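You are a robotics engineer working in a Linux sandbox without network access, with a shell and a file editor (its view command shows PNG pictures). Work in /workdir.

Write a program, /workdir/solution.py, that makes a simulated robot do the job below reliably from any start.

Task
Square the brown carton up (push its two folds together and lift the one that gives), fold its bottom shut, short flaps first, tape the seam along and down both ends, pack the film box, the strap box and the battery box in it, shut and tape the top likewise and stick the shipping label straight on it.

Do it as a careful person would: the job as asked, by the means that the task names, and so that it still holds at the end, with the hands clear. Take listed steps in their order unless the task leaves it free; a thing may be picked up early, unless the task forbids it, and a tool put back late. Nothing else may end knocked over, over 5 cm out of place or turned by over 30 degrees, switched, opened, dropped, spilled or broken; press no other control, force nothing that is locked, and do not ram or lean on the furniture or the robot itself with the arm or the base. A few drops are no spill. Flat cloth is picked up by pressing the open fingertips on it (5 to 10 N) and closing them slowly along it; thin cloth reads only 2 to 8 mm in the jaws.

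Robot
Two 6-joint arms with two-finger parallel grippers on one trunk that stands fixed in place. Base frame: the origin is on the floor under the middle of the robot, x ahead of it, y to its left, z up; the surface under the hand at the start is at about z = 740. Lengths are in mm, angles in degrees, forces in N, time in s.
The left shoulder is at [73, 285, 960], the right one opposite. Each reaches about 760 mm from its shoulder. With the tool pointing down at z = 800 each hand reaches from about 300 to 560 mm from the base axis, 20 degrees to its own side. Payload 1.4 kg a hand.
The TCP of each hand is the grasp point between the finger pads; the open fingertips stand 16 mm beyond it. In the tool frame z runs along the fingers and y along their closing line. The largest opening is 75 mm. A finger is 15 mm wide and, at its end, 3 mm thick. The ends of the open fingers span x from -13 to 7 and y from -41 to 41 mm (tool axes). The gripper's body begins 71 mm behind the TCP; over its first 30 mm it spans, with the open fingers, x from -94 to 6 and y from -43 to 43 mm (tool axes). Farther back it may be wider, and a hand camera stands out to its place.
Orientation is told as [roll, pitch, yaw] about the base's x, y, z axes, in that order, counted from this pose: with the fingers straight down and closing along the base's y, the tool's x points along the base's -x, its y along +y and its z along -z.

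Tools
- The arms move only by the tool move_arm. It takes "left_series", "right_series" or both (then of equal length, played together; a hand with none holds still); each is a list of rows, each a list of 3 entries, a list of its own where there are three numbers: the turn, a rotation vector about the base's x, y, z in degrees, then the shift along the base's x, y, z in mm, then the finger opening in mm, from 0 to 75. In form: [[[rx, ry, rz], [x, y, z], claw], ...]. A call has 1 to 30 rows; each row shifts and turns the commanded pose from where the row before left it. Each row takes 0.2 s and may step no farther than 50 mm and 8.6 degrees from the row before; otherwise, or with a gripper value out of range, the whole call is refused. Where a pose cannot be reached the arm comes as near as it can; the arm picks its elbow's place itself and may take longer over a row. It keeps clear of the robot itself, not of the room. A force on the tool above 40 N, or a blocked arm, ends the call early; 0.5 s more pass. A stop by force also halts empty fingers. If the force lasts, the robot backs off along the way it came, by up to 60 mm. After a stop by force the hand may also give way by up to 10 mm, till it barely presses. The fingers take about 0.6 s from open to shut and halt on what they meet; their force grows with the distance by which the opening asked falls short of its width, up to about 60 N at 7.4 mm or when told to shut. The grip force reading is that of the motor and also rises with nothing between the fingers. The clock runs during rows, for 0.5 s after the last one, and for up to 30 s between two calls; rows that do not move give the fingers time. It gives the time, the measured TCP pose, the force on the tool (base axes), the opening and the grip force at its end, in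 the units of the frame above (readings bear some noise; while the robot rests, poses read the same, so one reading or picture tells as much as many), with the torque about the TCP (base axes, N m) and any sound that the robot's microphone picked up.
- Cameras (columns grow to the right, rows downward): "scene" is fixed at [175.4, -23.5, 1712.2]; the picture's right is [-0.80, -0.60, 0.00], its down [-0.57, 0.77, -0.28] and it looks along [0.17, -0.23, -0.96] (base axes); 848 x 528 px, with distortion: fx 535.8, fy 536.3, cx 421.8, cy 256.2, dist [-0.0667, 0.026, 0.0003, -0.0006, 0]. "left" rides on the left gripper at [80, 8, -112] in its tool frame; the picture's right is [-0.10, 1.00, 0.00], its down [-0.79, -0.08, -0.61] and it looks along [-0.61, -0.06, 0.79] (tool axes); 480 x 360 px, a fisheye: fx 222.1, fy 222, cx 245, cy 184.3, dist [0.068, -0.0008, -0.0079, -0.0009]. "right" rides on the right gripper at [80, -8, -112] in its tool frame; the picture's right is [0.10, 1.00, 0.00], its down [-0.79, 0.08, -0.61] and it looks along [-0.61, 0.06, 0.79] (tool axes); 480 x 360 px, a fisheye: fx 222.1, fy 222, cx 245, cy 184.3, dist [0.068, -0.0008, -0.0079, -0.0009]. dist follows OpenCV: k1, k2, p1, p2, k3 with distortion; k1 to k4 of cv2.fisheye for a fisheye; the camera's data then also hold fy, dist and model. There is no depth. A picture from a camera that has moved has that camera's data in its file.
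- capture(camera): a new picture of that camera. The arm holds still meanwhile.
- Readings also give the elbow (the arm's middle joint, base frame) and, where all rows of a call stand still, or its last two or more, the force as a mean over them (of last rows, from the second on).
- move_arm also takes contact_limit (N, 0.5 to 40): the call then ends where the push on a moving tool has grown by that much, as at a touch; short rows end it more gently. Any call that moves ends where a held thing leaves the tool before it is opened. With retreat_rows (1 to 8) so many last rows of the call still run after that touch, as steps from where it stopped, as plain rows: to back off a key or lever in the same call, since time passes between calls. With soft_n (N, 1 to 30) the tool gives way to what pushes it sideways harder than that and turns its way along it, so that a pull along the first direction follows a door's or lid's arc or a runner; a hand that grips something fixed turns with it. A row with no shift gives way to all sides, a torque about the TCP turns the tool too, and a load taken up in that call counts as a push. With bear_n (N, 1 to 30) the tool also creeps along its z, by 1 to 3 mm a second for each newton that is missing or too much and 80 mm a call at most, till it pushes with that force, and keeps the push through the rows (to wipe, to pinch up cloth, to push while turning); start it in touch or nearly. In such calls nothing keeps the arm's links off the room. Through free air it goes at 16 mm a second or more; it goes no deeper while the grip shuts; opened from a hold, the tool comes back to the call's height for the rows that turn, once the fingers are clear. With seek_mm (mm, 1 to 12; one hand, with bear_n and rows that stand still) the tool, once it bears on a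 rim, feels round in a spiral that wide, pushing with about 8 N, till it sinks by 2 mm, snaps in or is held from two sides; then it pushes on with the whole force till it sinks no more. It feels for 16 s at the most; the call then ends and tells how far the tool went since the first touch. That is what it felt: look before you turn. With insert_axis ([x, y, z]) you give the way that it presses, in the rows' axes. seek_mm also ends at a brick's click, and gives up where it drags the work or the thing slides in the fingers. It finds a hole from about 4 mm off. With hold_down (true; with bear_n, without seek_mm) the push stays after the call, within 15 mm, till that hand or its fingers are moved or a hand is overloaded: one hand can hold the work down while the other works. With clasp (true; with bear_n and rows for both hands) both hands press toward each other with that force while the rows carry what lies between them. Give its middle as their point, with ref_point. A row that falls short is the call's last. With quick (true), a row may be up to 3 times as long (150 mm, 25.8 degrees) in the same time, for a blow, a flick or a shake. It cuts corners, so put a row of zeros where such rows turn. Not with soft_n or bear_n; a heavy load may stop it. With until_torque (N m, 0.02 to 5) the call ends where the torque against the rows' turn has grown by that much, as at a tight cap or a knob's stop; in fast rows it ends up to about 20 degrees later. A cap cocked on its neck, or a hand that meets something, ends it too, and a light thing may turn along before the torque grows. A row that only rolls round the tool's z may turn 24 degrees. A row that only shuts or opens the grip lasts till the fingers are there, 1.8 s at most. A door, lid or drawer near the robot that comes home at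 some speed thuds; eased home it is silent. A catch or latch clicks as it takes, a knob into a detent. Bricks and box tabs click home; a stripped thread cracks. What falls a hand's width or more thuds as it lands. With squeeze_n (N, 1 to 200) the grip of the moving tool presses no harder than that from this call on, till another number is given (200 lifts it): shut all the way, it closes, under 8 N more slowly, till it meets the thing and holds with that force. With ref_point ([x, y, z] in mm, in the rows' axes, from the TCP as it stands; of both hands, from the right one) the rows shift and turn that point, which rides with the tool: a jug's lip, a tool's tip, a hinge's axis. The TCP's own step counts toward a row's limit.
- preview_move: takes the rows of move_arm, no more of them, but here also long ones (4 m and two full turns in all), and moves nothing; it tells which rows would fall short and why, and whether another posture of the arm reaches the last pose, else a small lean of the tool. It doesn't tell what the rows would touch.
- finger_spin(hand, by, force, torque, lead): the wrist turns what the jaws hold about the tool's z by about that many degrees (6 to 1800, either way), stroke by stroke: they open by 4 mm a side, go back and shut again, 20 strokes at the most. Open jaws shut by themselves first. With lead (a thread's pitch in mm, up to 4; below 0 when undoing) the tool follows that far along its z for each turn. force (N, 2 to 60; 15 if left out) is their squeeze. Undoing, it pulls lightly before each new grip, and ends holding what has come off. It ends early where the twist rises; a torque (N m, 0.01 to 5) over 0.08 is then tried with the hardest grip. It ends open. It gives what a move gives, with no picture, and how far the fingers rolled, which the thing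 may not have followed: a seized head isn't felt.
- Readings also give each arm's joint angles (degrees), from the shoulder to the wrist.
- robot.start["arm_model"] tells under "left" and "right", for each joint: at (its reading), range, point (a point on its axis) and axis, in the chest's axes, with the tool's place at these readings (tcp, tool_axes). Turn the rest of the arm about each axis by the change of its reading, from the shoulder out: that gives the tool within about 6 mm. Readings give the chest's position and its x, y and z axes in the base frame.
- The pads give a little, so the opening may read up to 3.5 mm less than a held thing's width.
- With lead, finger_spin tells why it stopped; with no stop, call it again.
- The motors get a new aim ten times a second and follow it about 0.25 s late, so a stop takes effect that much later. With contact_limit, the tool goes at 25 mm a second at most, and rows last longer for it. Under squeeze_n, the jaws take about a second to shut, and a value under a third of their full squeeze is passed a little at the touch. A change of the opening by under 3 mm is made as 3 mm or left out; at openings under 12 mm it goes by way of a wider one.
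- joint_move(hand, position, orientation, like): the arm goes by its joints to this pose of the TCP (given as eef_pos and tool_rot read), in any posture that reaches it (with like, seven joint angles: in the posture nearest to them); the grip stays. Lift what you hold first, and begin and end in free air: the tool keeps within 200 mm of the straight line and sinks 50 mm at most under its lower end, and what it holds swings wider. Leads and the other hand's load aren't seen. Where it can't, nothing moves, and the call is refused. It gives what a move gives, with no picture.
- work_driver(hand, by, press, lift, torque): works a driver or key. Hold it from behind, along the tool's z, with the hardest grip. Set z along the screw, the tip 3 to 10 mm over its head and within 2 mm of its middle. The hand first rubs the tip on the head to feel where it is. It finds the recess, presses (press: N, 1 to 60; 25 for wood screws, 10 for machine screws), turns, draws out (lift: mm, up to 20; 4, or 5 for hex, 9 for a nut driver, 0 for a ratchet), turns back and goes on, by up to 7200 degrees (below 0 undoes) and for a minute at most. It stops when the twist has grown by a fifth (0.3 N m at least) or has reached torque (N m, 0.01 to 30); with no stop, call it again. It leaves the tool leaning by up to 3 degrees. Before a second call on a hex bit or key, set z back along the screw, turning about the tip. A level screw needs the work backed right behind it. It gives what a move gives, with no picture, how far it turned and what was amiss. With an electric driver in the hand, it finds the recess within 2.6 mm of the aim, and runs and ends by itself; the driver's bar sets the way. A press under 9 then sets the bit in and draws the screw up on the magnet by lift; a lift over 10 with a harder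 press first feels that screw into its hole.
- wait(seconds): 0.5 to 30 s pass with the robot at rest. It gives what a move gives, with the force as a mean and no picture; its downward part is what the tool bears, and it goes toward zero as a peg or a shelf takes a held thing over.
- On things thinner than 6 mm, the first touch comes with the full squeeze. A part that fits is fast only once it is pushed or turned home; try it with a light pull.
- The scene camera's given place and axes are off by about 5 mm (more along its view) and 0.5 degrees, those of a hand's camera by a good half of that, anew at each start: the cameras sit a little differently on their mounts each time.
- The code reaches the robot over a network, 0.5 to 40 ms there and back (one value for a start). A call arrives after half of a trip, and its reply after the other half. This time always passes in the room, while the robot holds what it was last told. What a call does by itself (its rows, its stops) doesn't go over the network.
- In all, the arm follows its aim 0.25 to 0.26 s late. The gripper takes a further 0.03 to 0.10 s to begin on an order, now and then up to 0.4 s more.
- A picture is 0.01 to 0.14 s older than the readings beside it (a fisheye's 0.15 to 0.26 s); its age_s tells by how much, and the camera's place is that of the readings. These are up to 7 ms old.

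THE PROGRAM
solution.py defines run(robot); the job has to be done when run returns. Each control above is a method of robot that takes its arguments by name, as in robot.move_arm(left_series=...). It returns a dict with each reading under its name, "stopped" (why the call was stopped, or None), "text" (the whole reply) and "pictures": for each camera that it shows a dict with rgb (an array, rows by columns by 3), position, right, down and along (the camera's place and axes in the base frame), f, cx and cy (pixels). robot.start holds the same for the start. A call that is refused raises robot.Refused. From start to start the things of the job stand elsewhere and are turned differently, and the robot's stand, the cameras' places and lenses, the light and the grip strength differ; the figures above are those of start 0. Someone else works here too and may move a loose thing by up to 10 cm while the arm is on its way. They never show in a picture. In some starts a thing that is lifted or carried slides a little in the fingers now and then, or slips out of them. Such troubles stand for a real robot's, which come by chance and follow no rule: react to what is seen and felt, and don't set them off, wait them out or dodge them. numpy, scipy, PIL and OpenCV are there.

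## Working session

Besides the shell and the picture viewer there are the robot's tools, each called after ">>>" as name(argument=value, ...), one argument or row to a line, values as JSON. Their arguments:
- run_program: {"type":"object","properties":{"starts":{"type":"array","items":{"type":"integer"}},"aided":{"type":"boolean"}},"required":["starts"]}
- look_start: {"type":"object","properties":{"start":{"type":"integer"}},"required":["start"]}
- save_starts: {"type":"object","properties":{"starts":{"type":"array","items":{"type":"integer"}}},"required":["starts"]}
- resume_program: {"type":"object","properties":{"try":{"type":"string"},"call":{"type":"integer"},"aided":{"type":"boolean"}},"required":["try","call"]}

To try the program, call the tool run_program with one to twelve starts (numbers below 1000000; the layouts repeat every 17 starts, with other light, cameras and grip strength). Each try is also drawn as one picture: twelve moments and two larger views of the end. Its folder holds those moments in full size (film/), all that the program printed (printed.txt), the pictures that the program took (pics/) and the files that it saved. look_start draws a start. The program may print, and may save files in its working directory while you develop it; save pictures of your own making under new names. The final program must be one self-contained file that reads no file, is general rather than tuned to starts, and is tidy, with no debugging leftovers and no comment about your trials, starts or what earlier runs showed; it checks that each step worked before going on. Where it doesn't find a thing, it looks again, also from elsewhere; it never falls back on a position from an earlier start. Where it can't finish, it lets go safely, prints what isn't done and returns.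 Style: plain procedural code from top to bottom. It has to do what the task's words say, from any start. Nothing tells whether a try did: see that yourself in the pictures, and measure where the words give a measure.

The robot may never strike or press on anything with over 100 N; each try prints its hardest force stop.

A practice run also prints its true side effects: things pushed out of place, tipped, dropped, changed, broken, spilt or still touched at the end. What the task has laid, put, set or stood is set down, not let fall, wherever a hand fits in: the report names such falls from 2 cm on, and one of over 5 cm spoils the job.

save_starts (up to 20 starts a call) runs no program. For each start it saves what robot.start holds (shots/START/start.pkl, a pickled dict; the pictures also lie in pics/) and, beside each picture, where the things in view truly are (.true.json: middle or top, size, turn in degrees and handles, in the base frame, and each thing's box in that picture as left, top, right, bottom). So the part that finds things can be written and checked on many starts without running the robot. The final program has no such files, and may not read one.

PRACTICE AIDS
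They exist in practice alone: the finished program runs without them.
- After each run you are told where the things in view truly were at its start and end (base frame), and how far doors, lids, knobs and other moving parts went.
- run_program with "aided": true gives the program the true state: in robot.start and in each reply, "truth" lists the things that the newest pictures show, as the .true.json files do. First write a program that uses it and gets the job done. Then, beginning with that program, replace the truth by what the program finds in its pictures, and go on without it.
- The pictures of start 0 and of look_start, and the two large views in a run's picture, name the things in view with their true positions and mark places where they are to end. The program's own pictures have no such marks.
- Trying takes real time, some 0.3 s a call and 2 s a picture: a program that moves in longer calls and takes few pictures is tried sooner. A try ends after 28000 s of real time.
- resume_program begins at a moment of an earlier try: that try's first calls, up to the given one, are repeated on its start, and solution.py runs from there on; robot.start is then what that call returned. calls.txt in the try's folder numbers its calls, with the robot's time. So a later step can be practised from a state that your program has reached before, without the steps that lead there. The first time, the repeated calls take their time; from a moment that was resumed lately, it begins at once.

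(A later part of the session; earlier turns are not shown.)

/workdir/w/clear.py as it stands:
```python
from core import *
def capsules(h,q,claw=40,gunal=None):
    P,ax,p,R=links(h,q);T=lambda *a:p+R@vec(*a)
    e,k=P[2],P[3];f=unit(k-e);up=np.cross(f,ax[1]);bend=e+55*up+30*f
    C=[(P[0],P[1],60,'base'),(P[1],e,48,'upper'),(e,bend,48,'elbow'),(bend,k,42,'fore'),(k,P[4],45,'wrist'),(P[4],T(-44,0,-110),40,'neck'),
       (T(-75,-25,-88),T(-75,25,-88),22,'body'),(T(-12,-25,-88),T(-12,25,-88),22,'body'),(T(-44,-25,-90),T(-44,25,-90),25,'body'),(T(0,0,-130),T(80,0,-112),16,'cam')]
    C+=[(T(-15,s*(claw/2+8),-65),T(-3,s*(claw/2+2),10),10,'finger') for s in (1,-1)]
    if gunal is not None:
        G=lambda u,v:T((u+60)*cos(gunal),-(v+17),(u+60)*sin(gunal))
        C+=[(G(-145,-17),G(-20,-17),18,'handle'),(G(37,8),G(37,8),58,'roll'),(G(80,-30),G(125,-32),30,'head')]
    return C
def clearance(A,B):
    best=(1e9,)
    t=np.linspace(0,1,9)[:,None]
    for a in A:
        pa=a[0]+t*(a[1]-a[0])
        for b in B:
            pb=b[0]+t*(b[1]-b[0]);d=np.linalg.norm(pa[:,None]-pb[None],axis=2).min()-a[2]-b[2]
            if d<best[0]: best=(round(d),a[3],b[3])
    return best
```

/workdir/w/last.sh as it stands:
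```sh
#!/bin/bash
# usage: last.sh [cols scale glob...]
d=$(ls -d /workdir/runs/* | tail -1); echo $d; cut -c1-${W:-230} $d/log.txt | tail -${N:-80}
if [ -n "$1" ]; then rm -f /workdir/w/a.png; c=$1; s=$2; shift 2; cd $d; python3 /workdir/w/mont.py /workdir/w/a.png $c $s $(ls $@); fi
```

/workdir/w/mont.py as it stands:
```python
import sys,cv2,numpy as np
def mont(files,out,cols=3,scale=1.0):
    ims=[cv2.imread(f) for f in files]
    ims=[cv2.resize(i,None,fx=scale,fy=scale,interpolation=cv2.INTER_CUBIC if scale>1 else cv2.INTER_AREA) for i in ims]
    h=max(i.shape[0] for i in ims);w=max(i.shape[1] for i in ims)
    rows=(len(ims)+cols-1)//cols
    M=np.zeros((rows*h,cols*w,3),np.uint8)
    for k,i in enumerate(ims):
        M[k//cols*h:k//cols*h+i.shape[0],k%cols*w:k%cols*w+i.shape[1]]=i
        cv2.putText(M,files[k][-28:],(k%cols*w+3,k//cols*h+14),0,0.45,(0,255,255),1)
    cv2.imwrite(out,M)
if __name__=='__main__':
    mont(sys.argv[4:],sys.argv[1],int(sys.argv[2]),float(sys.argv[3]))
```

```bash
cd /workdir; cat solution.py; echo ------; cat w/core.py; echo ------; cat w/dev.py
```

```text
import sys; sys.path.insert(0,'/workdir/w')
from st import *
def pos():
    snap();t=S.truth['brown carton'];yaw=t['yaw']+90;c=vec(*t['centre'])-Rz(yaw)@vec(77,0,0);print(c,yaw);S.look=c+vec(0,0,50);return c,yaw
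def run(robot):
    init(robot)
    c,yaw=pos()
    fold2(c,yaw,846)
------
import cv2
import numpy as np
from scipy.spatial.transform import Rotation


class State:
    """What the program knows about the robot and the job."""


S = State()
HANDS = ('left', 'right')
SIDE = {'left': 1, 'right': -1}
TABLE = 740.0


# ------------------------------------------------------------------ geometry
def vec(*a):
    return np.array(a, float)


def unit(v):
    return np.asarray(v, float) / np.linalg.norm(v)


def sin(a):
    return np.sin(np.radians(a))


def cos(a):
    return np.cos(np.radians(a))


def atan(y, x):
    return np.degrees(np.arctan2(y, x))


def turned(v):
    return Rotation.from_rotvec(np.radians(v)).as_matrix()


def turn_of(R):
    return np.degrees(Rotation.from_matrix(R).as_rotvec())


def Rx(a):
    return np.array([[1, 0, 0], [0, cos(a), -sin(a)], [0, sin(a), cos(a)]])


def Ry(a):
    return np.array([[cos(a), 0, sin(a)], [0, 1, 0], [-sin(a), 0, cos(a)]])


def Rz(a):
    return np.array([[cos(a), -sin(a), 0], [sin(a), cos(a), 0], [0, 0, 1]])


UP = vec(0, 0, 1)
DOWN = np.diag([-1.0, 1, -1])


def rpy(roll, pitch, yaw=0):
    return Rz(yaw) @ Ry(pitch) @ Rx(roll) @ DOWN


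def frame(z, x=None, y=None):
    z = unit(z)
    x = np.cross(y, z) if x is None else np.asarray(x, float)
    x = unit(x - z * (x @ z))
    return np.array([x, np.cross(z, x), z]).T


# ------------------------------------------------------------------ the arms
Q_LOW = vec(-148, -88, 2, -88, 2, -118)
Q_HIGH = vec(173, 118, 175, 88, 178, 118)
WRIST = vec(44, 0, 166.3)
UPPER, FORE, BEND = 264.0, np.hypot(245, 60), atan(60, 245)
FLANGE = np.array([[0, 0, 1.0], [0, 1, 0], [-1, 0, 0]])
STIFFNESS = vec(80, 80, 80, 10, 10, 10)
FRICTION = vec(0.36, 1.2, 1.05, 1.05, 1.05, 1.05)
FLEX = 0.35


def links(h, q):
    """Points on the six joints' axes, those axes, and the tool's pose."""
    s = -SIDE[h]
    base = vec(60, 300 * SIDE[h], 960)
    Z = Rz(s * q[0])
    shoulder = base + Z @ vec(20, 0, 0)
    elbow = shoulder + Z @ Ry(q[1]) @ vec(0, 0, UPPER)
    knuckle = elbow + Z @ Ry(q[1] + q[2] - 90) @ vec(245, 0, 60)
    R4 = Z @ Ry(q[1] + q[2] - 90 + q[3])
    wrist = knuckle + 74 * R4[:, 0]
    R = R4 @ Rz(SIDE[h] * (q[4] - 90)) @ Rx(s * q[5]) @ FLANGE
    points = np.array([base, shoulder, elbow, knuckle, wrist, wrist])
    axes = np.array([s * UP, Z[:, 1], Z[:, 1], Z[:, 1], SIDE[h] * R4[:, 2], s * R[:, 2]])
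    return points, axes, wrist + R @ WRIST, R


def fk(h, q):
    return links(h, q)[2:]


def ik(h, p, R):
    """Joint angles for a pose, and how many degrees they keep from their ends."""
    s = -SIDE[h]
    W = p - R @ WRIST - vec(60, 300 * SIDE[h], 960)
    a = atan(W[1], W[0])
    local = Rz(-a) @ R
    d = local[:, 2]
    side = np.degrees(np.arcsin(np.clip(d[1], -1, 1)))
    dip = (atan(-d[2], d[0]) + 120) % 360 - 120
    u, v = np.hypot(W[0], W[1]) - 20 - 74 * cos(dip), W[2] + 74 * sin(dip)
    D = np.hypot(u, v)
    inner = np.degrees(np.arccos(np.clip((UPPER ** 2 + FORE ** 2 - D * D) / (2 * UPPER * FORE), -1, 1)))
    lift = np.degrees(np.arccos(np.clip((UPPER ** 2 + D * D - FORE ** 2) / (2 * UPPER * D), -1, 1)))
    q2, q3 = atan(u, v) - lift, 180 - inner + BEND
    M = (Ry(dip) @ Rz(side)).T @ local @ FLANGE.T
    q = vec(s * a, q2, q3, dip - (q2 + q3 - 90), 90 + SIDE[h] * side, s * atan(M[2, 1], M[1, 1]))
    return q, min((q - Q_LOW).min(), (Q_HIGH - q).min(), (UPPER + FORE - D) * 0.8)


def margin(h, way):
    return ik(h, way[0], way[1])[1]


def azimuth(h, p):
    return atan(p[1] - 300 * SIDE[h], p[0] - 60)


def eased(h, way):
    """The waypoint, with the fingers leaning outward as far as its reach asks."""
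    axis = Rz(azimuth(h, way[0])) @ vec(0, -1, 0)
    leaning = [(way[0], turned(axis * a) @ way[1], *way[2:]) for a in range(0, 60, 4)]
    return next((w for w in leaning if margin(h, w) > 4), max(leaning, key=lambda w: margin(h, w)))


def give(h, q, wrench):
    """How far the soft joints yield (degrees) while the tool exerts a wrench about its TCP."""
    points, axes, p, R = links(h, q)
    moments = np.cross((p - points) / 1000, wrench[:3]) + wrench[3:]
    return np.degrees((axes * moments).sum(1) / STIFFNESS)


def pose(h):
    return np.array(S.reply[h + '_eef_pos']), rpy(*S.reply[h + '_tool_rot'])


def joints(h):
    return np.array(S.reply[h + '_joint angles'])[[0, 1, 3, 4, 5, 6]]


def width(h):
    return S.reply[h + '_width']


def at(p, R, point=(0, 0, 0), push=(0, 0, 0), claw=None):
    """A waypoint: the tool's point (tool axes) is at p and pushes with that force."""
    arm, push = R @ vec(*point), vec(*push)
    return vec(*p) - arm + FLEX * push, R, np.r_[push, np.cross(arm / 1000, push)], claw


def tip(p, R, push=(0, 0, 0), claw=None, side=0):
    """A waypoint for the fingertips, or with side for one of them."""
    return at(p, R, (0, side, 16), push, claw)


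def start_arms(robot):
    S.robot, S.reply = robot, robot.start
    S.sent, S.aim, S.drag, S.claw, S.load, S.last = {}, {}, {}, {}, {}, {}
    for h in HANDS:
        S.claw[h], S.load[h] = float(np.clip(width(h), 0, 75)), None
        take_reading(h)


def take_reading(h):
    S.sent[h], S.aim[h] = pose(h), (*pose(h), np.zeros(6), None)
    S.drag[h], S.last[h] = np.zeros(6), joints(h)


def command(h, q, wrench):
    """The pose to ask for, so that the arm comes to q against its load and its joints' friction."""
    if S.load[h] is not None:
        weight, centre = S.load[h]
        wrench = wrench + np.r_[weight * UP, np.cross(fk(h, q)[1] @ centre / 1000, weight * UP)]
    q = q + give(h, q, wrench)
    S.drag[h] = np.clip(S.drag[h] + (q - S.last[h]) * 5, -1, 1)
    S.last[h] = q
    q = q + S.drag[h] * FRICTION
    q[2] = max(q[2], BEND + 6)
    return fk(h, np.clip(q, Q_LOW + 0.5, Q_HIGH - 0.5))


def rows_needed(a, b, speed, turn):
    far = max(np.linalg.norm(b[0] - a[0]) / speed, np.linalg.norm(turn_of(b[1] @ a[1].T)) / turn)
    return max(1, int(np.ceil(far - 1e-6)))


def between(a, b, t):
    return a[0] + (b[0] - a[0]) * t, turned(turn_of(b[1] @ a[1].T) * t) @ a[1]


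def move(speed=30, turn=6, rest=0, swing=False, options={}, **ways):
    """Takes each hand through its waypoints, in straight lines or (swing) by its joints.
    Speed and turn are per row. Tells whether the hands got through."""
    ways = {h: [w] if isinstance(w, tuple) else list(w) for h, w in ways.items()}
    rows = {h: [] for h in ways}
    sent = dict(S.sent)
    for k in range(max(map(len, ways.values()))):
        goal = {h: w[min(k, len(w) - 1)] for h, w in ways.items()}
        ends = {h: (ik(h, *S.aim[h][:2])[0], ik(h, *goal[h][:2])[0]) for h in ways}
        n = max(rows_needed(S.aim[h], goal[h], speed, turn) for h in ways)
        if swing:
            n = max([n] + [int(abs(b - a).max() / turn) for a, b in ends.values()])
        for h in ways:
            S.claw[h] = S.claw[h] if goal[h][3] is None else float(goal[h][3])
            if margin(h, goal[h]) < -1: print('UNREACH', h, goal[h][0].round(), ends[h][1].round())  # DEV
        for t in np.arange(1, n + 1) / n:
            step = {}
            for h in ways:
                a, b = ends[h]
                q = a + (b - a) * t if swing else ik(h, *between(S.aim[h], goal[h], t))[0]
                step[h] = command(h, q, S.aim[h][2] + (goal[h][2] - S.aim[h][2]) * t)
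            parts = max(rows_needed(sent[h], step[h], 48, 8.3) for h in ways)
            for h in ways:
                rows[h] += [(*between(sent[h], step[h], (i + 1) / parts), S.claw[h]) for i in range(parts)]
            sent.update(step)
        S.aim.update(goal)
    for h in ways:
        rows[h] += rows[h][-1:] * rest
    return play(rows, options)


def play(rows, options):
    for first in range(0, max(map(len, rows.values())), 30):
        series = {}
        for h in rows:
            series[h + '_series'] = []
            for p, R, claw in rows[h][first:first + 30]:
                q, Q = S.sent[h]
                series[h + '_series'].append([turn_of(R @ Q.T).tolist(), (p - q).tolist(), claw])
                S.sent[h] = (p, R)
        S.reply = S.robot.move_arm(**series, **options)
        if S.reply['stopped'] or 'out of reach' in S.reply['text']:
            print('STOP', S.reply['stopped'] or [l for l in S.reply['text'].split('\n') if 'out of reach' in l])  # DEV
            for h in rows:
                take_reading(h)
            S.hook()  # DEV
            return False
        S.hook()  # DEV
    return True


def raised(h, way, height=1010):
    return eased(h, (vec(*way[0][:2], max(way[0][2], height)), way[1], np.zeros(6), None))


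def travel(speed=20, height=1010, **ways):
    """Up, across above everything on the table, and down to the waypoint."""
    low = {h: raised(h, S.aim[h], height) for h in ways if S.aim[h][0][2] < height - 5}
    high = {h: (*raised(h, w, height)[:3], w[3]) for h, w in ways.items()}
    return ((not low or move(speed=35, **low)) and move(speed=45, turn=8, swing=True, **high)
            and (all(w[0][2] >= height for w in ways.values()) or move(speed=speed, **ways)))


def grip(rest=2, options={}, **claws):
    return move(rest=rest, options=options, **{h: (*S.aim[h][:3], c) for h, c in claws.items()})


def shifted(h, d, claw=None):
    return S.aim[h][0] + d, S.aim[h][1], np.zeros(6), claw


def wait(seconds):
    S.reply = S.robot.wait(seconds=seconds)
------
from core import *
import pickle,os,sys,time
from lib import project,rays,onplane,topview,crop,I
np.set_printoptions(precision=1,suppress=True,linewidth=200)
ST='/workdir/w/st2/'
os.makedirs(ST,exist_ok=True)
def _key(): return [S.reply['time'],S.reply['left_eef_pos'][0],S.reply['right_eef_pos'][1]]
DRY=False
def save():
    if not DRY: pickle.dump({k:v for k,v in S.__dict__.items() if k not in('robot','reply','hook','k','first','dry')},open(ST+'%s_%s_%s.pkl'%tuple(_key()),'wb'))
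def init(robot):
    sys.stdout=open('log.txt','w',buffering=1)
    start_arms(robot);S.hook=save;S.dry=DRY;S.k=0;S.truth={t['name']:t for t in robot.start.get('truth',[])};S.look=vec(450,-150,850)
    if S.reply['time']>0:
        d,_,f=min((np.abs((np.array([float(x) for x in f[:-4].split('_')])-_key())*[2,1,1]).max(),-os.path.getmtime(ST+f),f) for f in os.listdir(ST))
        if d<3: S.__dict__.update(pickle.load(open(ST+f,'rb')))
        else: print('NO STATE',d)
def force(h): return np.array(S.reply[h+'_wrist_force'])
def show(*hs,tag=''):
    for h in hs or HANDS:
        p,R=pose(h);a=S.aim[h]
        print(f"{tag} t={S.reply['time']:.1f} {h[0]} tip{I(p+16*R[:,2])} err{I(p+16*R[:,2]-a[0]-16*a[1][:,2])} {I(turn_of(R@a[1].T))} F{I(force(h))} w{width(h)} q{I(joints(h))}")
def snap(cam='scene'):
    r=S.robot.capture(camera=cam);S.truth={t['name']:t for t in r.get('truth',[])}
    if not DRY and not getattr(S,'first',None) is S.robot:
        S.first=S.robot;pickle.dump(dict(start=S.robot.start,truth=r.get('truth',[]),pic=r['pictures'][cam]),open('/workdir/w/laststart.pkl','wb'));os.system('cp /workdir/w/laststart.pkl /workdir/w/starts/%d.pkl'%S.robot.start['time'])
    return r['pictures'][cam]
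def shot(name,r=250,cam='scene',c=None):
    S.k+=1;name=f's{S.k:02d}_{name}';pic=snap(cam)
    if cam=='scene': crop(pic,S.look if c is None else c,r,name)
    else: cv2.imwrite(name+'.png',cv2.resize(pic['rgb'][:,:,::-1],(400,300),interpolation=cv2.INTER_AREA))
    return pic
def truth(*keys):
    for n,t in sorted(S.truth.items()):
        if any(k in n for k in keys): print('   ',n.replace('brown carton','C'),*[f'{k[0]}={t[k]}' for k in('centre','yaw','tilt','now','foot_top_z') if k in t])
def ang(tag=''):
    s=''
    for n,t in sorted(S.truth.items()):
        if 'now' in t and (abs(t['now'])>1): s+=' '+''.join(w[:2] for w in n.split()[2:])+f"={t['now']:.0f}"
    t=S.truth.get('brown carton')
    print('   ang',tag,s,(I(t['centre']),t['yaw'],t['tilt']) if t else '')
def walls():
    """centre and yaw of the carton from the truth"""
    T={n[13:]:t for n,t in S.truth.items() if n.startswith('brown carton')}
    for a,b in (('left wall','right wall'),('left bottom flap','right bottom flap'),('left top flap','right top flap')):
        if a in T and b in T:
            if 'wall' in a: l,r=vec(*T[a]['centre']),vec(*T[b]['centre'])
            else: l,r=vec(*T[a]['pivot']),vec(*T[b]['pivot'])
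            d=l-r;d*=np.sign(d[1]);c=(l+r)/2;yaw=atan(-d[0],d[1]);print('carton',I(c),round(yaw))
            return c,yaw
    print('no walls')
PARK=dict(left=at((260,480,1020),rpy(0,-20,40)),right=at((220,-560,1020),rpy(0,-20,-55)))
def park(*hs): travel(**{h:PARK[h] for h in hs or HANDS})
```

```bash
cd /workdir; cat w/st.py; echo ------
```

```text
from dev import *
# ---------------- tape gun
GUN_LEAN=15
def gun_point(u,v,ug=-60):
    return vec((u-ug)*cos(GUN_LEAN),-(v+17),(u-ug)*sin(GUN_LEAN))
ROLLER=gun_point(138,-48)
def gripR(yaw):
    u=Rz(yaw)@vec(1,0,0);return frame(-UP*cos(GUN_LEAN)+u*sin(GUN_LEAN),x=u)
def takegun(g,yaw=10):
    p=vec(g[0],g[1],769)+Rz(yaw)@vec(-60,-17,0)
    d=next(d for d in range(0,40) if min(ik('right',p+vec(0,0,k),gripR(yaw+d))[1] for k in (0,70))>1.5)
    R=gripR(yaw+d);print('turn',d);S.gun=(p,R)
    move(swing=True,speed=40,turn=8,right=at(p+110*UP,R,claw=75))
    move(speed=15,right=at(p,R),rest=1);show('right')
    grip(4,right=0);grip(3,right=0);show('right')
    S.load['right']=(5,gun_point(18,-3))
    move(speed=15,right=at(p+130*UP,R),rest=1);show('right')
def gunR(t,psi):
    u=-(cos(psi)*t+sin(psi)*UP);v=-sin(psi)*t+cos(psi)*UP;w=np.cross(u,v)
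    return frame(-w*cos(GUN_LEAN)+u*sin(GUN_LEAN),x=u)
def gun(P,t,psi,F=(0,0,0)): return at(P,gunR(t,psi),ROLLER,F)
def showgun(tag=''):
    p,R=pose('right');u=R@vec(cos(GUN_LEAN),0,sin(GUN_LEAN));v=-R[:,1]
    print(tag,f"t={S.reply['time']:.1f} roller",I(p+R@ROLLER),'psi',round(atan(-u[2],v[2])),'F',I(force('right')),'T',S.reply['right_torque'],'w',width('right'),I(joints('right')),[l for l in S.reply['text'].split('\n') if 'sound' in l or 'hear' in l])
from clear import capsules,clearance
def gap(): return clearance(capsules('left',joints('left'),width('left')),capsules('right',joints('right'),22,GUN_LEAN))
def arch(W,zt,right):
    """left-hand pose on the carton that keeps farthest from the right arm"""
    RC=capsules('right',ik('right',*right[:2])[0],22,GUN_LEAN);best=[]
    for lean in (20,30,40,50):
      for head in (-70,-50,-30):
        for x,y in ((0,40),(-40,50),(-50,85)):
            R=rpy(0,-lean,head);w=[ik('left',*tip(W(x,y,dz),R)[:2]) for dz in(0,40)]
            if min(k[1] for k in w)>5: best.append((clearance(capsules('left',w[0][0],0),RC),lean,head,x,y))
    print('arch',max(best));return max(best)[1:]
def putgun():
    p,R=S.gun
    move(swing=True,right=at(p+130*UP,R))
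    move(speed=15,right=at(p+15*UP,R),rest=1)
    S.load['right']=None
    move(speed=8,right=at(p,R),rest=1);show('right')
    grip(3,right=60)
    move(speed=20,right=at(p+120*UP,R))
def claspR(h,yaw,a,beta):
    return Rz(yaw)@Ry(a)@frame(vec(0,-SIDE[h]*cos(beta),-sin(beta)),x=(-1,0,0))
def quarter(c,yaw,c2,yaw2,F=7,span=88):
    """c, c2: middle of the end walls before and after"""
    path=[]
    for k in range(9):
        t=k/8;p=c+(c2-c)*t;a=span*t
        low=(126*cos(a)+79*sin(a)) if c[2]>840 else 79*cos(a)+53*sin(a)
        if k: p[2]=TABLE+low+(22 if k<8 else 12)
        path.append((p,yaw+(yaw2-yaw)*t,a))
    def T(h,p,yaw,a,b,out=0,F=0):
        e=Rz(yaw)@vec(0,SIDE[h],0)
        return tip(p+(114+out)*e,claspR(h,yaw,a,b),-F*e,0)
    hold={}
    for h in HANDS:
        m,b,a0=max((min(margin(h,T(h,p,y,a0+a,b)) for p,y,a in path[::2]),b,a0) for b in (45,50,55,60) for a0 in range(-80,-50,2))
        hold[h]=(b,a0);print(h,round(m),b,a0)
    def both(p,yaw,a,out=0,F=0): return {h:T(h,p,yaw,hold[h][1]+a,hold[h][0],out,F) for h in HANDS}
    move(swing=True,**both(c+130*UP,yaw,15,50))
    move(speed=20,**both(c,yaw,0,30));move(speed=8,rest=2,**both(c,yaw,0,0,F));show();shot('clasp')
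    for part in (path[1:5],path[5:]):
        W=[both(*w,0,F) for w in part]
        move(speed=15,turn=4,**{h:[w[h] for w in W] for h in HANDS});show();shot('turn');ang()
    move(speed=6,rest=1,**both(c2-3*UP,yaw2,span,0,F));show()
    move(speed=8,rest=1,**both(c2,yaw2,span,25))
    move(speed=20,**both(c2+40*UP,yaw2,span-30,60));shot('stood');ang()
# ---------------- boxes
SIZE={'film box':vec(114,56,38),'strap box':vec(100,50,40),'battery box':vec(76,48,30)}
HAND=np.array([(x,y,z,r) for x,y,z,r in [(-3,39,8,6),(-3,-39,8,6),(-15,39,-25,10),(-15,-39,-25,10),(80,0,-112,20),(40,0,-122,8),(-44,0,-130,40),(-44,0,-166,45)]+[(x,y,-88,18) for x in (-78,-44,-10) for y in (-27,27)]],float)
def column(h,way,blocks):
    low=(way[0]+60*UP,way[1]);top=raised(h,low)
    return min(room(h,w,blocks) for w in (way,low,between(low,top,.25),between(low,top,.5)))
def room(h,way,blocks):
    p,R=way[:2];q,m=ik(h,p,R);P=np.vstack([p+HAND[:,:3]@R.T,links(h,q)[0][3]]);r=np.r_[HAND[:,3],48]
    d=[100.]
    for c,yaw,size in blocks:
        L=abs((P-vec(c[0],c[1],TABLE+size[2]/2))@Rz(yaw))-size/2
        d.append((np.linalg.norm(np.maximum(L,0),axis=1)-r).min())
    return min(min(d),2*m+6)
def boxgrasp(c,yaw,size,lean=0,off=0,roll=0,up=0,claw=None):
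    """the camera is on the side of the box's direction yaw; lean>0 points the fingers away from the camera"""
    u=Rz(yaw)@vec(1,0,0)
    return at(vec(c[0],c[1],TABLE+size[2]-3+up)+off*u,turned(u*roll)@frame(-UP*cos(lean)-u*sin(lean),x=u),claw=claw)
def pick(h,c,yaw,size,*how):
    G=lambda up,claw=None:boxgrasp(c,yaw,size,*how,up,claw)
    travel(**{h:G(60,75)});move(speed=15,rest=1,**{h:G(0)});show(h)
    grip(3,**{h:size[1]-12});show(h)
    move(speed=15,**{h:G(50)})
def boxes():
    return {n:(vec(*S.truth[n]['centre']),S.truth[n]['yaw']) for n in SIZE if n in S.truth}
def free(c2,y2,size,blocks):
    P=vec(c2[0],c2[1],0)+np.array([[a*size[0]/2,b*size[1]/2,0] for a in(-1,-.5,0,.5,1) for b in(-1,0,1)])@Rz(y2).T
    return min(np.linalg.norm(np.maximum(abs((P-vec(k[0],k[1],0))@Rz(ky))-s/2,0),axis=1).min() for k,ky,s in blocks)
def plan(name,B,fixed,xmin):
    size=SIZE[name];c,yaw=B[name];off=22 if name=='battery box' else 0
    blocks=fixed+[(*B[n],SIZE[n]) for n in B if n!=name]
    def score(h,c,yaw,*how):
        w=boxgrasp(c,yaw,size,*how);m=room(h,w,blocks);return m if m<5 else column(h,w,blocks)
    direct=lambda c,yaw:max((min(score('right',c,y,0,off,r),30)-abs(r)/3,y,r) for y in (yaw,yaw+180) for r in (-12,0,12))
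    m,y,r=direct(c,yaw)
    if m>=10: return 'direct',round(m),y,0,off,r
    m,h,y,*how=max((min(score(h,c,y,lean,o,r),25)-abs(lean)/10-abs(o)/10-abs(r)/3,h,y,lean,o,r) for h in HANDS for y in (yaw,yaw+180) for lean in (-30,-15,0,15,30,40,50) for o in (0,size[0]/2-18) for r in (-20,-10,0,10,20))
    spots=[(x,yy,y2) for x in range(xmin,560,25) for yy in range(-150,200,25) for y2 in range(0,360,30) if 250<np.hypot(x-60,yy+300)<540 and np.hypot(x-60,yy-300*SIDE[h])<650 and free((x,yy),y2,size,blocks)>20]
    m2,x,yy,y2=max([(min(score(h,(x,yy),y2,*how[:2],0),max(score('right',(x,yy),y2+k,0,off,0) for k in(0,180))),x,yy,y2) for x,yy,y2 in spots]+[(-99,0,0,0)])
    return 'carry',round(m),h,y,*how,round(m2),x,yy,y2
def fetch(name,B,fixed,xmin=400):
    size=SIZE[name]
    for k in range(3):
        P=plan(name,B,fixed,xmin);print(name,P);c,yaw=B[name]
        if P[0]=='direct': return pick('right',c,P[2],size,*P[3:])
        _,_,h,y,lean,off,roll,_,x,yy,y2=P
        pick(h,c,y,size,lean,off,roll)
        G=lambda up,claw=None:boxgrasp((x,yy),y2,size,lean,off,0,up,claw)
        travel(**{h:G(50)});move(speed=12,rest=1,**{h:G(-2)});show(h)
        grip(2,**{h:75});move(speed=20,**{h:G(60)});B[name]=(vec(x,yy,0),y2)
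        park(h);snap()
        if not S.dry: B.update({n:v for n,v in boxes().items() if n in B})
        print(B[name])
def pack(name,c,yaw):
    size=SIZE[name];Z=Rz(yaw);W=lambda x,y,z:vec(c[0],c[1],0)+Z@vec(x,y,z)
    if name=='battery box':
        R=rpy(0,0,yaw);z=788+size[2]-3
        ways=[at(W(-38,2,975),R),at(W(-38,2,z+30),R),at(W(-33,4,z-1),R)]
    else:
        s=1 if name=='film box' else -1;z=748+size[2]-3+7
        R=lambda roll:Z@Ry(-s*roll)@rpy(0,0,90)
        ways=[at(W(0,-12,975),R(0)),at(W(15*s,-12,850),R(6)),at(W(30*s,-6,822),R(12)),at(W(38*s,2,815),R(14)),at(W(38*s,2,z-1),R(14))]
    ways[0]=eased('right',ways[0]);travel(right=ways[0]);shot('over')
    move(speed=10,rest=1,right=ways[1:]);show('right');shot('in');ang()
    grip(2,right=size[1]+10)
    move(speed=15,right=ways[-2::-1]);snap();truth(name);ang()
# ---------------- flaps
def foldshort(c,yaw,zh,deep=45):
    Z=Rz(yaw)
    def T(y,z,lean):
        return {h:tip(c*[1,1,0]+Z@vec(-10,SIDE[h]*(110-y),zh+z),rpy(-SIDE[h]*lean,-20,yaw),side=-SIDE[h]*39,claw=75) for h in HANDS}
    def path(*ps): 
        P=[T(*p) for p in ps];return {h:[p[h] for p in P] for h in HANDS}
    travel(**T(-30,100,25));show()
    move(speed=15,**path((-25,55,25)));show();shot('a')
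    move(speed=12,**path((20,48,25),(38,22,20),(38,0,15),(35,-35,12)));show();snap();ang()
    if deep: move(speed=8,**path((8,-deep,10)))
    wait(6);show();shot('b');ang()
    move(speed=15,**path((35,-30,12),(38,10,15),(20,50,20),(-10,100,25)));shot('c');ang()
def foldlong(c,yaw,zh):
    Z=Rz(yaw);o=c*[1,1,0]
    def T(a,N=0,up=0):
        W={}
        for h,side,y,head,dip in (('left',-1,45,-35,np.interp(a,(15,50),(-12,3))),('right',1,-70,42,np.interp(a,(15,50),(15,12)))):
            s=np.interp(a,(0,85),(45,20) if h=='left' else (25,25))
            e=vec(side*(77-75*sin(a)),y,zh+75*cos(a)+4*sin(a)+up)
            W[h]=at(o+Z@e,rpy(0,dip-90,yaw+head),(7,0,16-s),(0,0,-N*(.6 if h=='left' else 1)),0)
        return W
    travel(height=zh+140,**T(0,up=60))
    move(speed=15,**T(-3,up=10));show();shot('a')
    for a,N in ((0,3),(20,6),(40,8),(60,8),(80,8)):
        move(speed=8,**T(a,N),rest=1);show();snap();ang(a)
    wait(6);shot('b');ang()
    move(speed=12,**T(60,2));move(speed=12,**T(45,up=15));move(**T(45,up=80));shot('c');ang()
def fold1(c,yaw,zh):
    Z=Rz(yaw);o=vec(c[0],c[1],zh);W=lambda x,y,z:o+Z@vec(x,y,z)
    def T(h,y,z,lean,claw=75,N=0): return tip(W(-10,SIDE[h]*(110-y),z-4),rpy(-SIDE[h]*lean,-20,yaw),-N*UP,claw,side=-SIDE[h]*(claw/2+2))
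    def both(*ps): return {h:[T(h,*p) for p in ps] for h in HANDS}
    travel(height=zh+150,**{h:T(h,-30,100,25) for h in HANDS})
    move(speed=15,**both((-25,55,25)))
    move(speed=12,**both((20,48,25),(38,22,20),(38,0,15),(35,-35,12)));show();snap();ang()
    move(speed=8,rest=2,options=dict(squeeze_n=16),**both((32,-36,10,50,2),(22,-34,8,20,2)));wait(6);show();shot('b');ang()
    move(speed=15,options=dict(squeeze_n=200),**both((35,-30,12,60),(38,10,15),(20,50,20),(-10,110,25)));shot('c');ang()
def fingertip(h):
    p,R=pose(h);return p+16*R[:,2]
def pressflap(h,hinge,inward,R,backstop=None):
    extra=0
    for a in (15,35,55,75,90):
        n,e=cos(a)*inward-sin(a)*UP,sin(a)*inward+cos(a)*UP
        p=hinge+52*e-(8-a/15)*n
        for k in range(3):
            F=(2.5+a/20+extra)*(n+0.2*e)
            move(speed=10,rest=1,**{h:tip(p,R,F)},**(backstop(F) if backstop else {}))
            lag=(p-fingertip(h))@n;print(h,a,extra,'lag',round(lag),'r',round((fingertip(h)-hinge)@e))
            if lag<7 or a==90: break
            extra+=1.5
        extra=max(0,extra-1)
    snap();ang()
def fold2(c,yaw,zh):
    Z=Rz(yaw);o=vec(c[0],c[1],zh);W=lambda x,y,z:o+Z@vec(x+8,y,z);X=Z[:,0]
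    RR=Z@Ry(-20)@Rx(33)@rpy(0,0,62);RN=rpy(0,-52,yaw-22)
    travel(height=zh+150,left=tip(W(-130,15,-25),RN,claw=0),right=tip(W(115,0,52),RR,claw=0))
    move(speed=10,rest=1,left=tip(W(-87,15,-25),RN));show();shot('d');ang()
    pressflap('right',W(77,0,0),-X,RR,lambda F:dict(left=tip(W(-87,15,-25),RN,-0.6*(F@X)*X)));show();print(gap0());shot('e')
    move(speed=15,left=[tip(W(-110,30,-15),RN),tip(W(-110,50,54),RN)])
    pressflap('left',W(-77,50,0),X,RN)
    wait(5);show();print(gap0());shot('g');ang()
    move(speed=15,left=[tip(W(-45,50,35),RN),tip(W(-65,60,110),RN)],right=[tip(W(45,0,35),RR),tip(W(55,-10,110),RR)]);park();shot('h');ang()
def gap0(): return clearance(capsules('left',joints('left'),width('left')),capsules('right',joints('right'),width('right')))
------
```

>>> resume_program(
  try="057_start15",
  call=246,
  aided=true,
)

```text
start 15: the program ran to its end; ended at 491 s after 31 calls; force stops 0; side effects: none; picture: runs/058_start15/film.png
truly, at the start (base frame, mm): film box middle [684.0, 59.0, 759.0], turned 25.0 degrees; brown carton inside top [466.0, -91.0, 818.0], turned -99.0 degrees; strap box middle [438.0, 132.0, 760.0], turned -30.0 degrees; battery box middle [488.0, 291.0, 755.0], turned -56.0 degrees; shipping label middle [651.0, 192.0, 815.0], turned -80.0 degrees; brown carton front bottom flap middle [422.0, -84.0, 742.0], turned to 0.0 degrees (shut 90.0, open 0.0); brown carton left bottom flap middle [432.0, -50.0, 748.0], turned to 0.0 degrees (shut 90.0, open 0.0); brown carton back bottom flap middle [398.0, -232.0, 751.0], turned to 0.0 degrees (shut 90.0, open 0.0); brown carton right bottom flap middle [397.0, -268.0, 744.0], turned to -0.0 degrees (shut 90.0, open 0.0); brown carton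 left wall middle [516.0, -64.0, 748.0], turned to 2.0 degrees (shut 90.0, open 0.0); brown carton back wall middle [486.0, -246.0, 751.0], turned to 178.0 degrees (shut 90.0, open 0.0); brown carton right wall middle [481.0, -281.0, 744.0], turned to 2.0 degrees (shut 90.0, open 0.0); brown carton left top flap middle [599.0, -77.0, 748.0], turned to 0.0 degrees (shut 90.0, open 0.0); brown carton front top flap middle [598.0, -113.0, 742.0], turned to 0.0 degrees (shut 90.0, open 0.0); label feeder middle [676.0, 196.0, 777.0], turned -80.0 degrees; brown carton back top flap middle [574.0, -261.0, 751.0], turned to 0.0 degrees (shut 90.0, open 0.0)
truly, at the end (base frame, mm): brown carton middle [448.0, -229.0, 793.0], turned -141.0 degrees; strap box middle [372.0, -147.0, 767.0], turned -142.0 degrees; battery box middle [387.0, -164.0, 802.0], turned -51.0 degrees; shipping label middle [651.0, 192.0, 815.0], turned -80.0 degrees; brown carton right wall middle [311.0, -242.0, 792.0], turned to 88.1 degrees (shut 90.0, open 0.0); brown carton right top flap middle [339.0, -217.0, 846.0], turned to 79.8 degrees (shut 90.0, open 0.0)
truly, parts that move: brown carton front bottom flap turns from 90 (shut) to 0 (open) degrees: 0 at the start, 0 to 90.2 on the way, 90.1 at the end; brown carton left bottom flap turns from 90 (shut) to 0 (open) degrees: 0 at the start, 0 to 89.9 on the way, 89.7 at the end; brown carton back bottom flap turns from 90 (shut) to 0 (open) degrees: 0 at the start, 0 to 89.9 on the way, 89.9 at the end; brown carton right bottom flap turns from 90 (shut) to 0 (open) degrees: -0 at the start, -0 to -0 on the way, -0 at the end; brown carton left wall turns from 90 (shut) to 0 (open) degrees: 2 at the start, 2 to 88 on the way, 88 at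 the end; brown carton back wall turns from 90 (shut) to 0 (open) degrees: 178 at the start, 91.9 to 178 on the way, 91.9 at the end; brown carton right wall turns from 90 (shut) to 0 (open) degrees: 2 at the start, 2 to 88.1 on the way, 88.1 at the end; brown carton left top flap turns from 90 (shut) to 0 (open) degrees: 0 at the start, 0 to 159.4 on the way, 92.4 at the end
```

```bash
cd /workdir; N=80 w/last.sh 4 .9 's*.png'
```

```text
/workdir/runs/058_start15
[ 411.  -182.7  794. ] -1.0
STOP ["left hand out of reach, approached as far as the arm can: row 7 (row 7: the arm would meet the robot's body; short by 14.0 mm and 0.0 degrees)"]
STOP ["left hand out of reach, approached as far as the arm can: row 1 (row 1: the arm would meet the robot's body; short by 22.0 mm and 2.0 degrees)"]
 t=462.2 l tip[281 -165 862] err[0 0 0] [0 0 0] F[-1 0 3] w0.0 q[74 33 97 13 126 37]
 t=462.2 r tip[528 -179 914] err[2 0 1] [0 0 0] F[0 0 3] w0.0 q[7 30 81 44 59 -53]
   ang   babofl=89 bawa=92 frbofl=90 frtofl=-1 lebofl=90 letofl=93 lewa=88 ritofl=80 riwa=88 ('[488 -184 794]', -91.0, 91)
STOP ["left hand out of reach, approached as far as the arm can: row 1 (row 1: the arm would meet the robot's body; short by 23.0 mm and 2.0 degrees)"]
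right 15 0 lag 24 r 43
STOP ["left hand out of reach, approached as far as the arm can: row 1 (row 1: the arm would meet the robot's body; short by 22.0 mm and 2.0 degrees)"]
right 15 1.5 lag 16 r 43
STOP ["left hand out of reach, approached as far as the arm can: row 1 (row 1: the arm would meet the robot's body; short by 23.0 mm and 2.0 degrees)"]
right 15 3.0 lag 9 r 51
STOP ["left hand out of reach, approached as far as the arm can: row 1 (row 1: the arm would meet the robot's body; short by 24.0 mm and 2.0 degrees)"]
right 35 3.5 lag 16 r 51
STOP ["left hand out of reach, approached as far as the arm can: row 1 (row 1: the arm would meet the robot's body; short by 23.0 mm and 2.0 degrees)"]
right 35 5.0 lag -1 r 62
STOP ["left hand out of reach, approached as far as the arm can: row 1 (row 1: the arm would meet the robot's body; short by 23.0 mm and 2.0 degrees)"]
right 55 4.0 lag 18 r 64
STOP ["left hand out of reach, approached as far as the arm can: row 1 (row 1: the arm would meet the robot's body; short by 23.0 mm and 2.0 degrees)"]
right 55 5.5 lag 3 r 71
STOP ["left hand out of reach, approached as far as the arm can: row 1 (row 1: the arm would meet the robot's body; short by 23.0 mm and 2.0 degrees)"]
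right 75 4.5 lag 18 r 64
STOP ["left hand out of reach, approached as far as the arm can: row 1 (row 1: the arm would meet the robot's body; short by 21.0 mm and 2.0 degrees)"]
right 75 6.0 lag 1 r 70
STOP ["left hand out of reach, approached as far as the arm can: row 1 (row 1: the arm would meet the robot's body; short by 23.0 mm and 2.0 degrees)"]
right 90 5.0 lag 3 r 65
   ang   babofl=89 bawa=93 frtofl=32 lebofl=90 letofl=92 lewa=87 ritofl=81 riwa=87 ('[436 -184 792]', -94.0, 89)
 t=469.6 l tip[281 -164 861] err[0 0 0] [0 0 0] F[-1 -1 1] w0.0 q[74 33 97 13 126 37]
 t=469.6 r tip[431 -189 851] err[0 0 0] [0 0 0] F[4 0 11] w0.0 q[9 19 111 32 64 -50]
(97, 'wrist', 'upper')
STOP ["left hand out of reach, approached as far as the arm can: row 1 (row 1: the arm would meet the robot's body; short by 28.0 mm and 1.0 degrees)"]
left 15 0 lag -5 r 2
left 35 0 lag -16 r 9
left 55 0 lag -23 r 22
left 75 0 lag -18 r 32
left 90 0 lag -9 r 40
   ang   babofl=89 batofl=6 bawa=92 frtofl=27 ritofl=82 riwa=88 ('[469 -229 792]', -139.0, 90)
 t=482.8 l tip[384 -94 838] err[-11 39 -8] [10 1 2] F[-14 12 23] w0.0 q[60 35 99 9 123 23]
 t=482.8 r tip[462 -227 846] err[31 -38 -5] [-8 -6 -4] F[4 -7 8] w0.0 q[7 20 111 27 72 -52]
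(69, 'body', 'body')
   ang   babofl=90 batofl=6 bawa=92 frtofl=27 ritofl=82 riwa=88 ('[469 -229 792]', -139.0, 90)
   ang   ritofl=80 riwa=88 ('[448 -229 793]', -141.0, 90)
```

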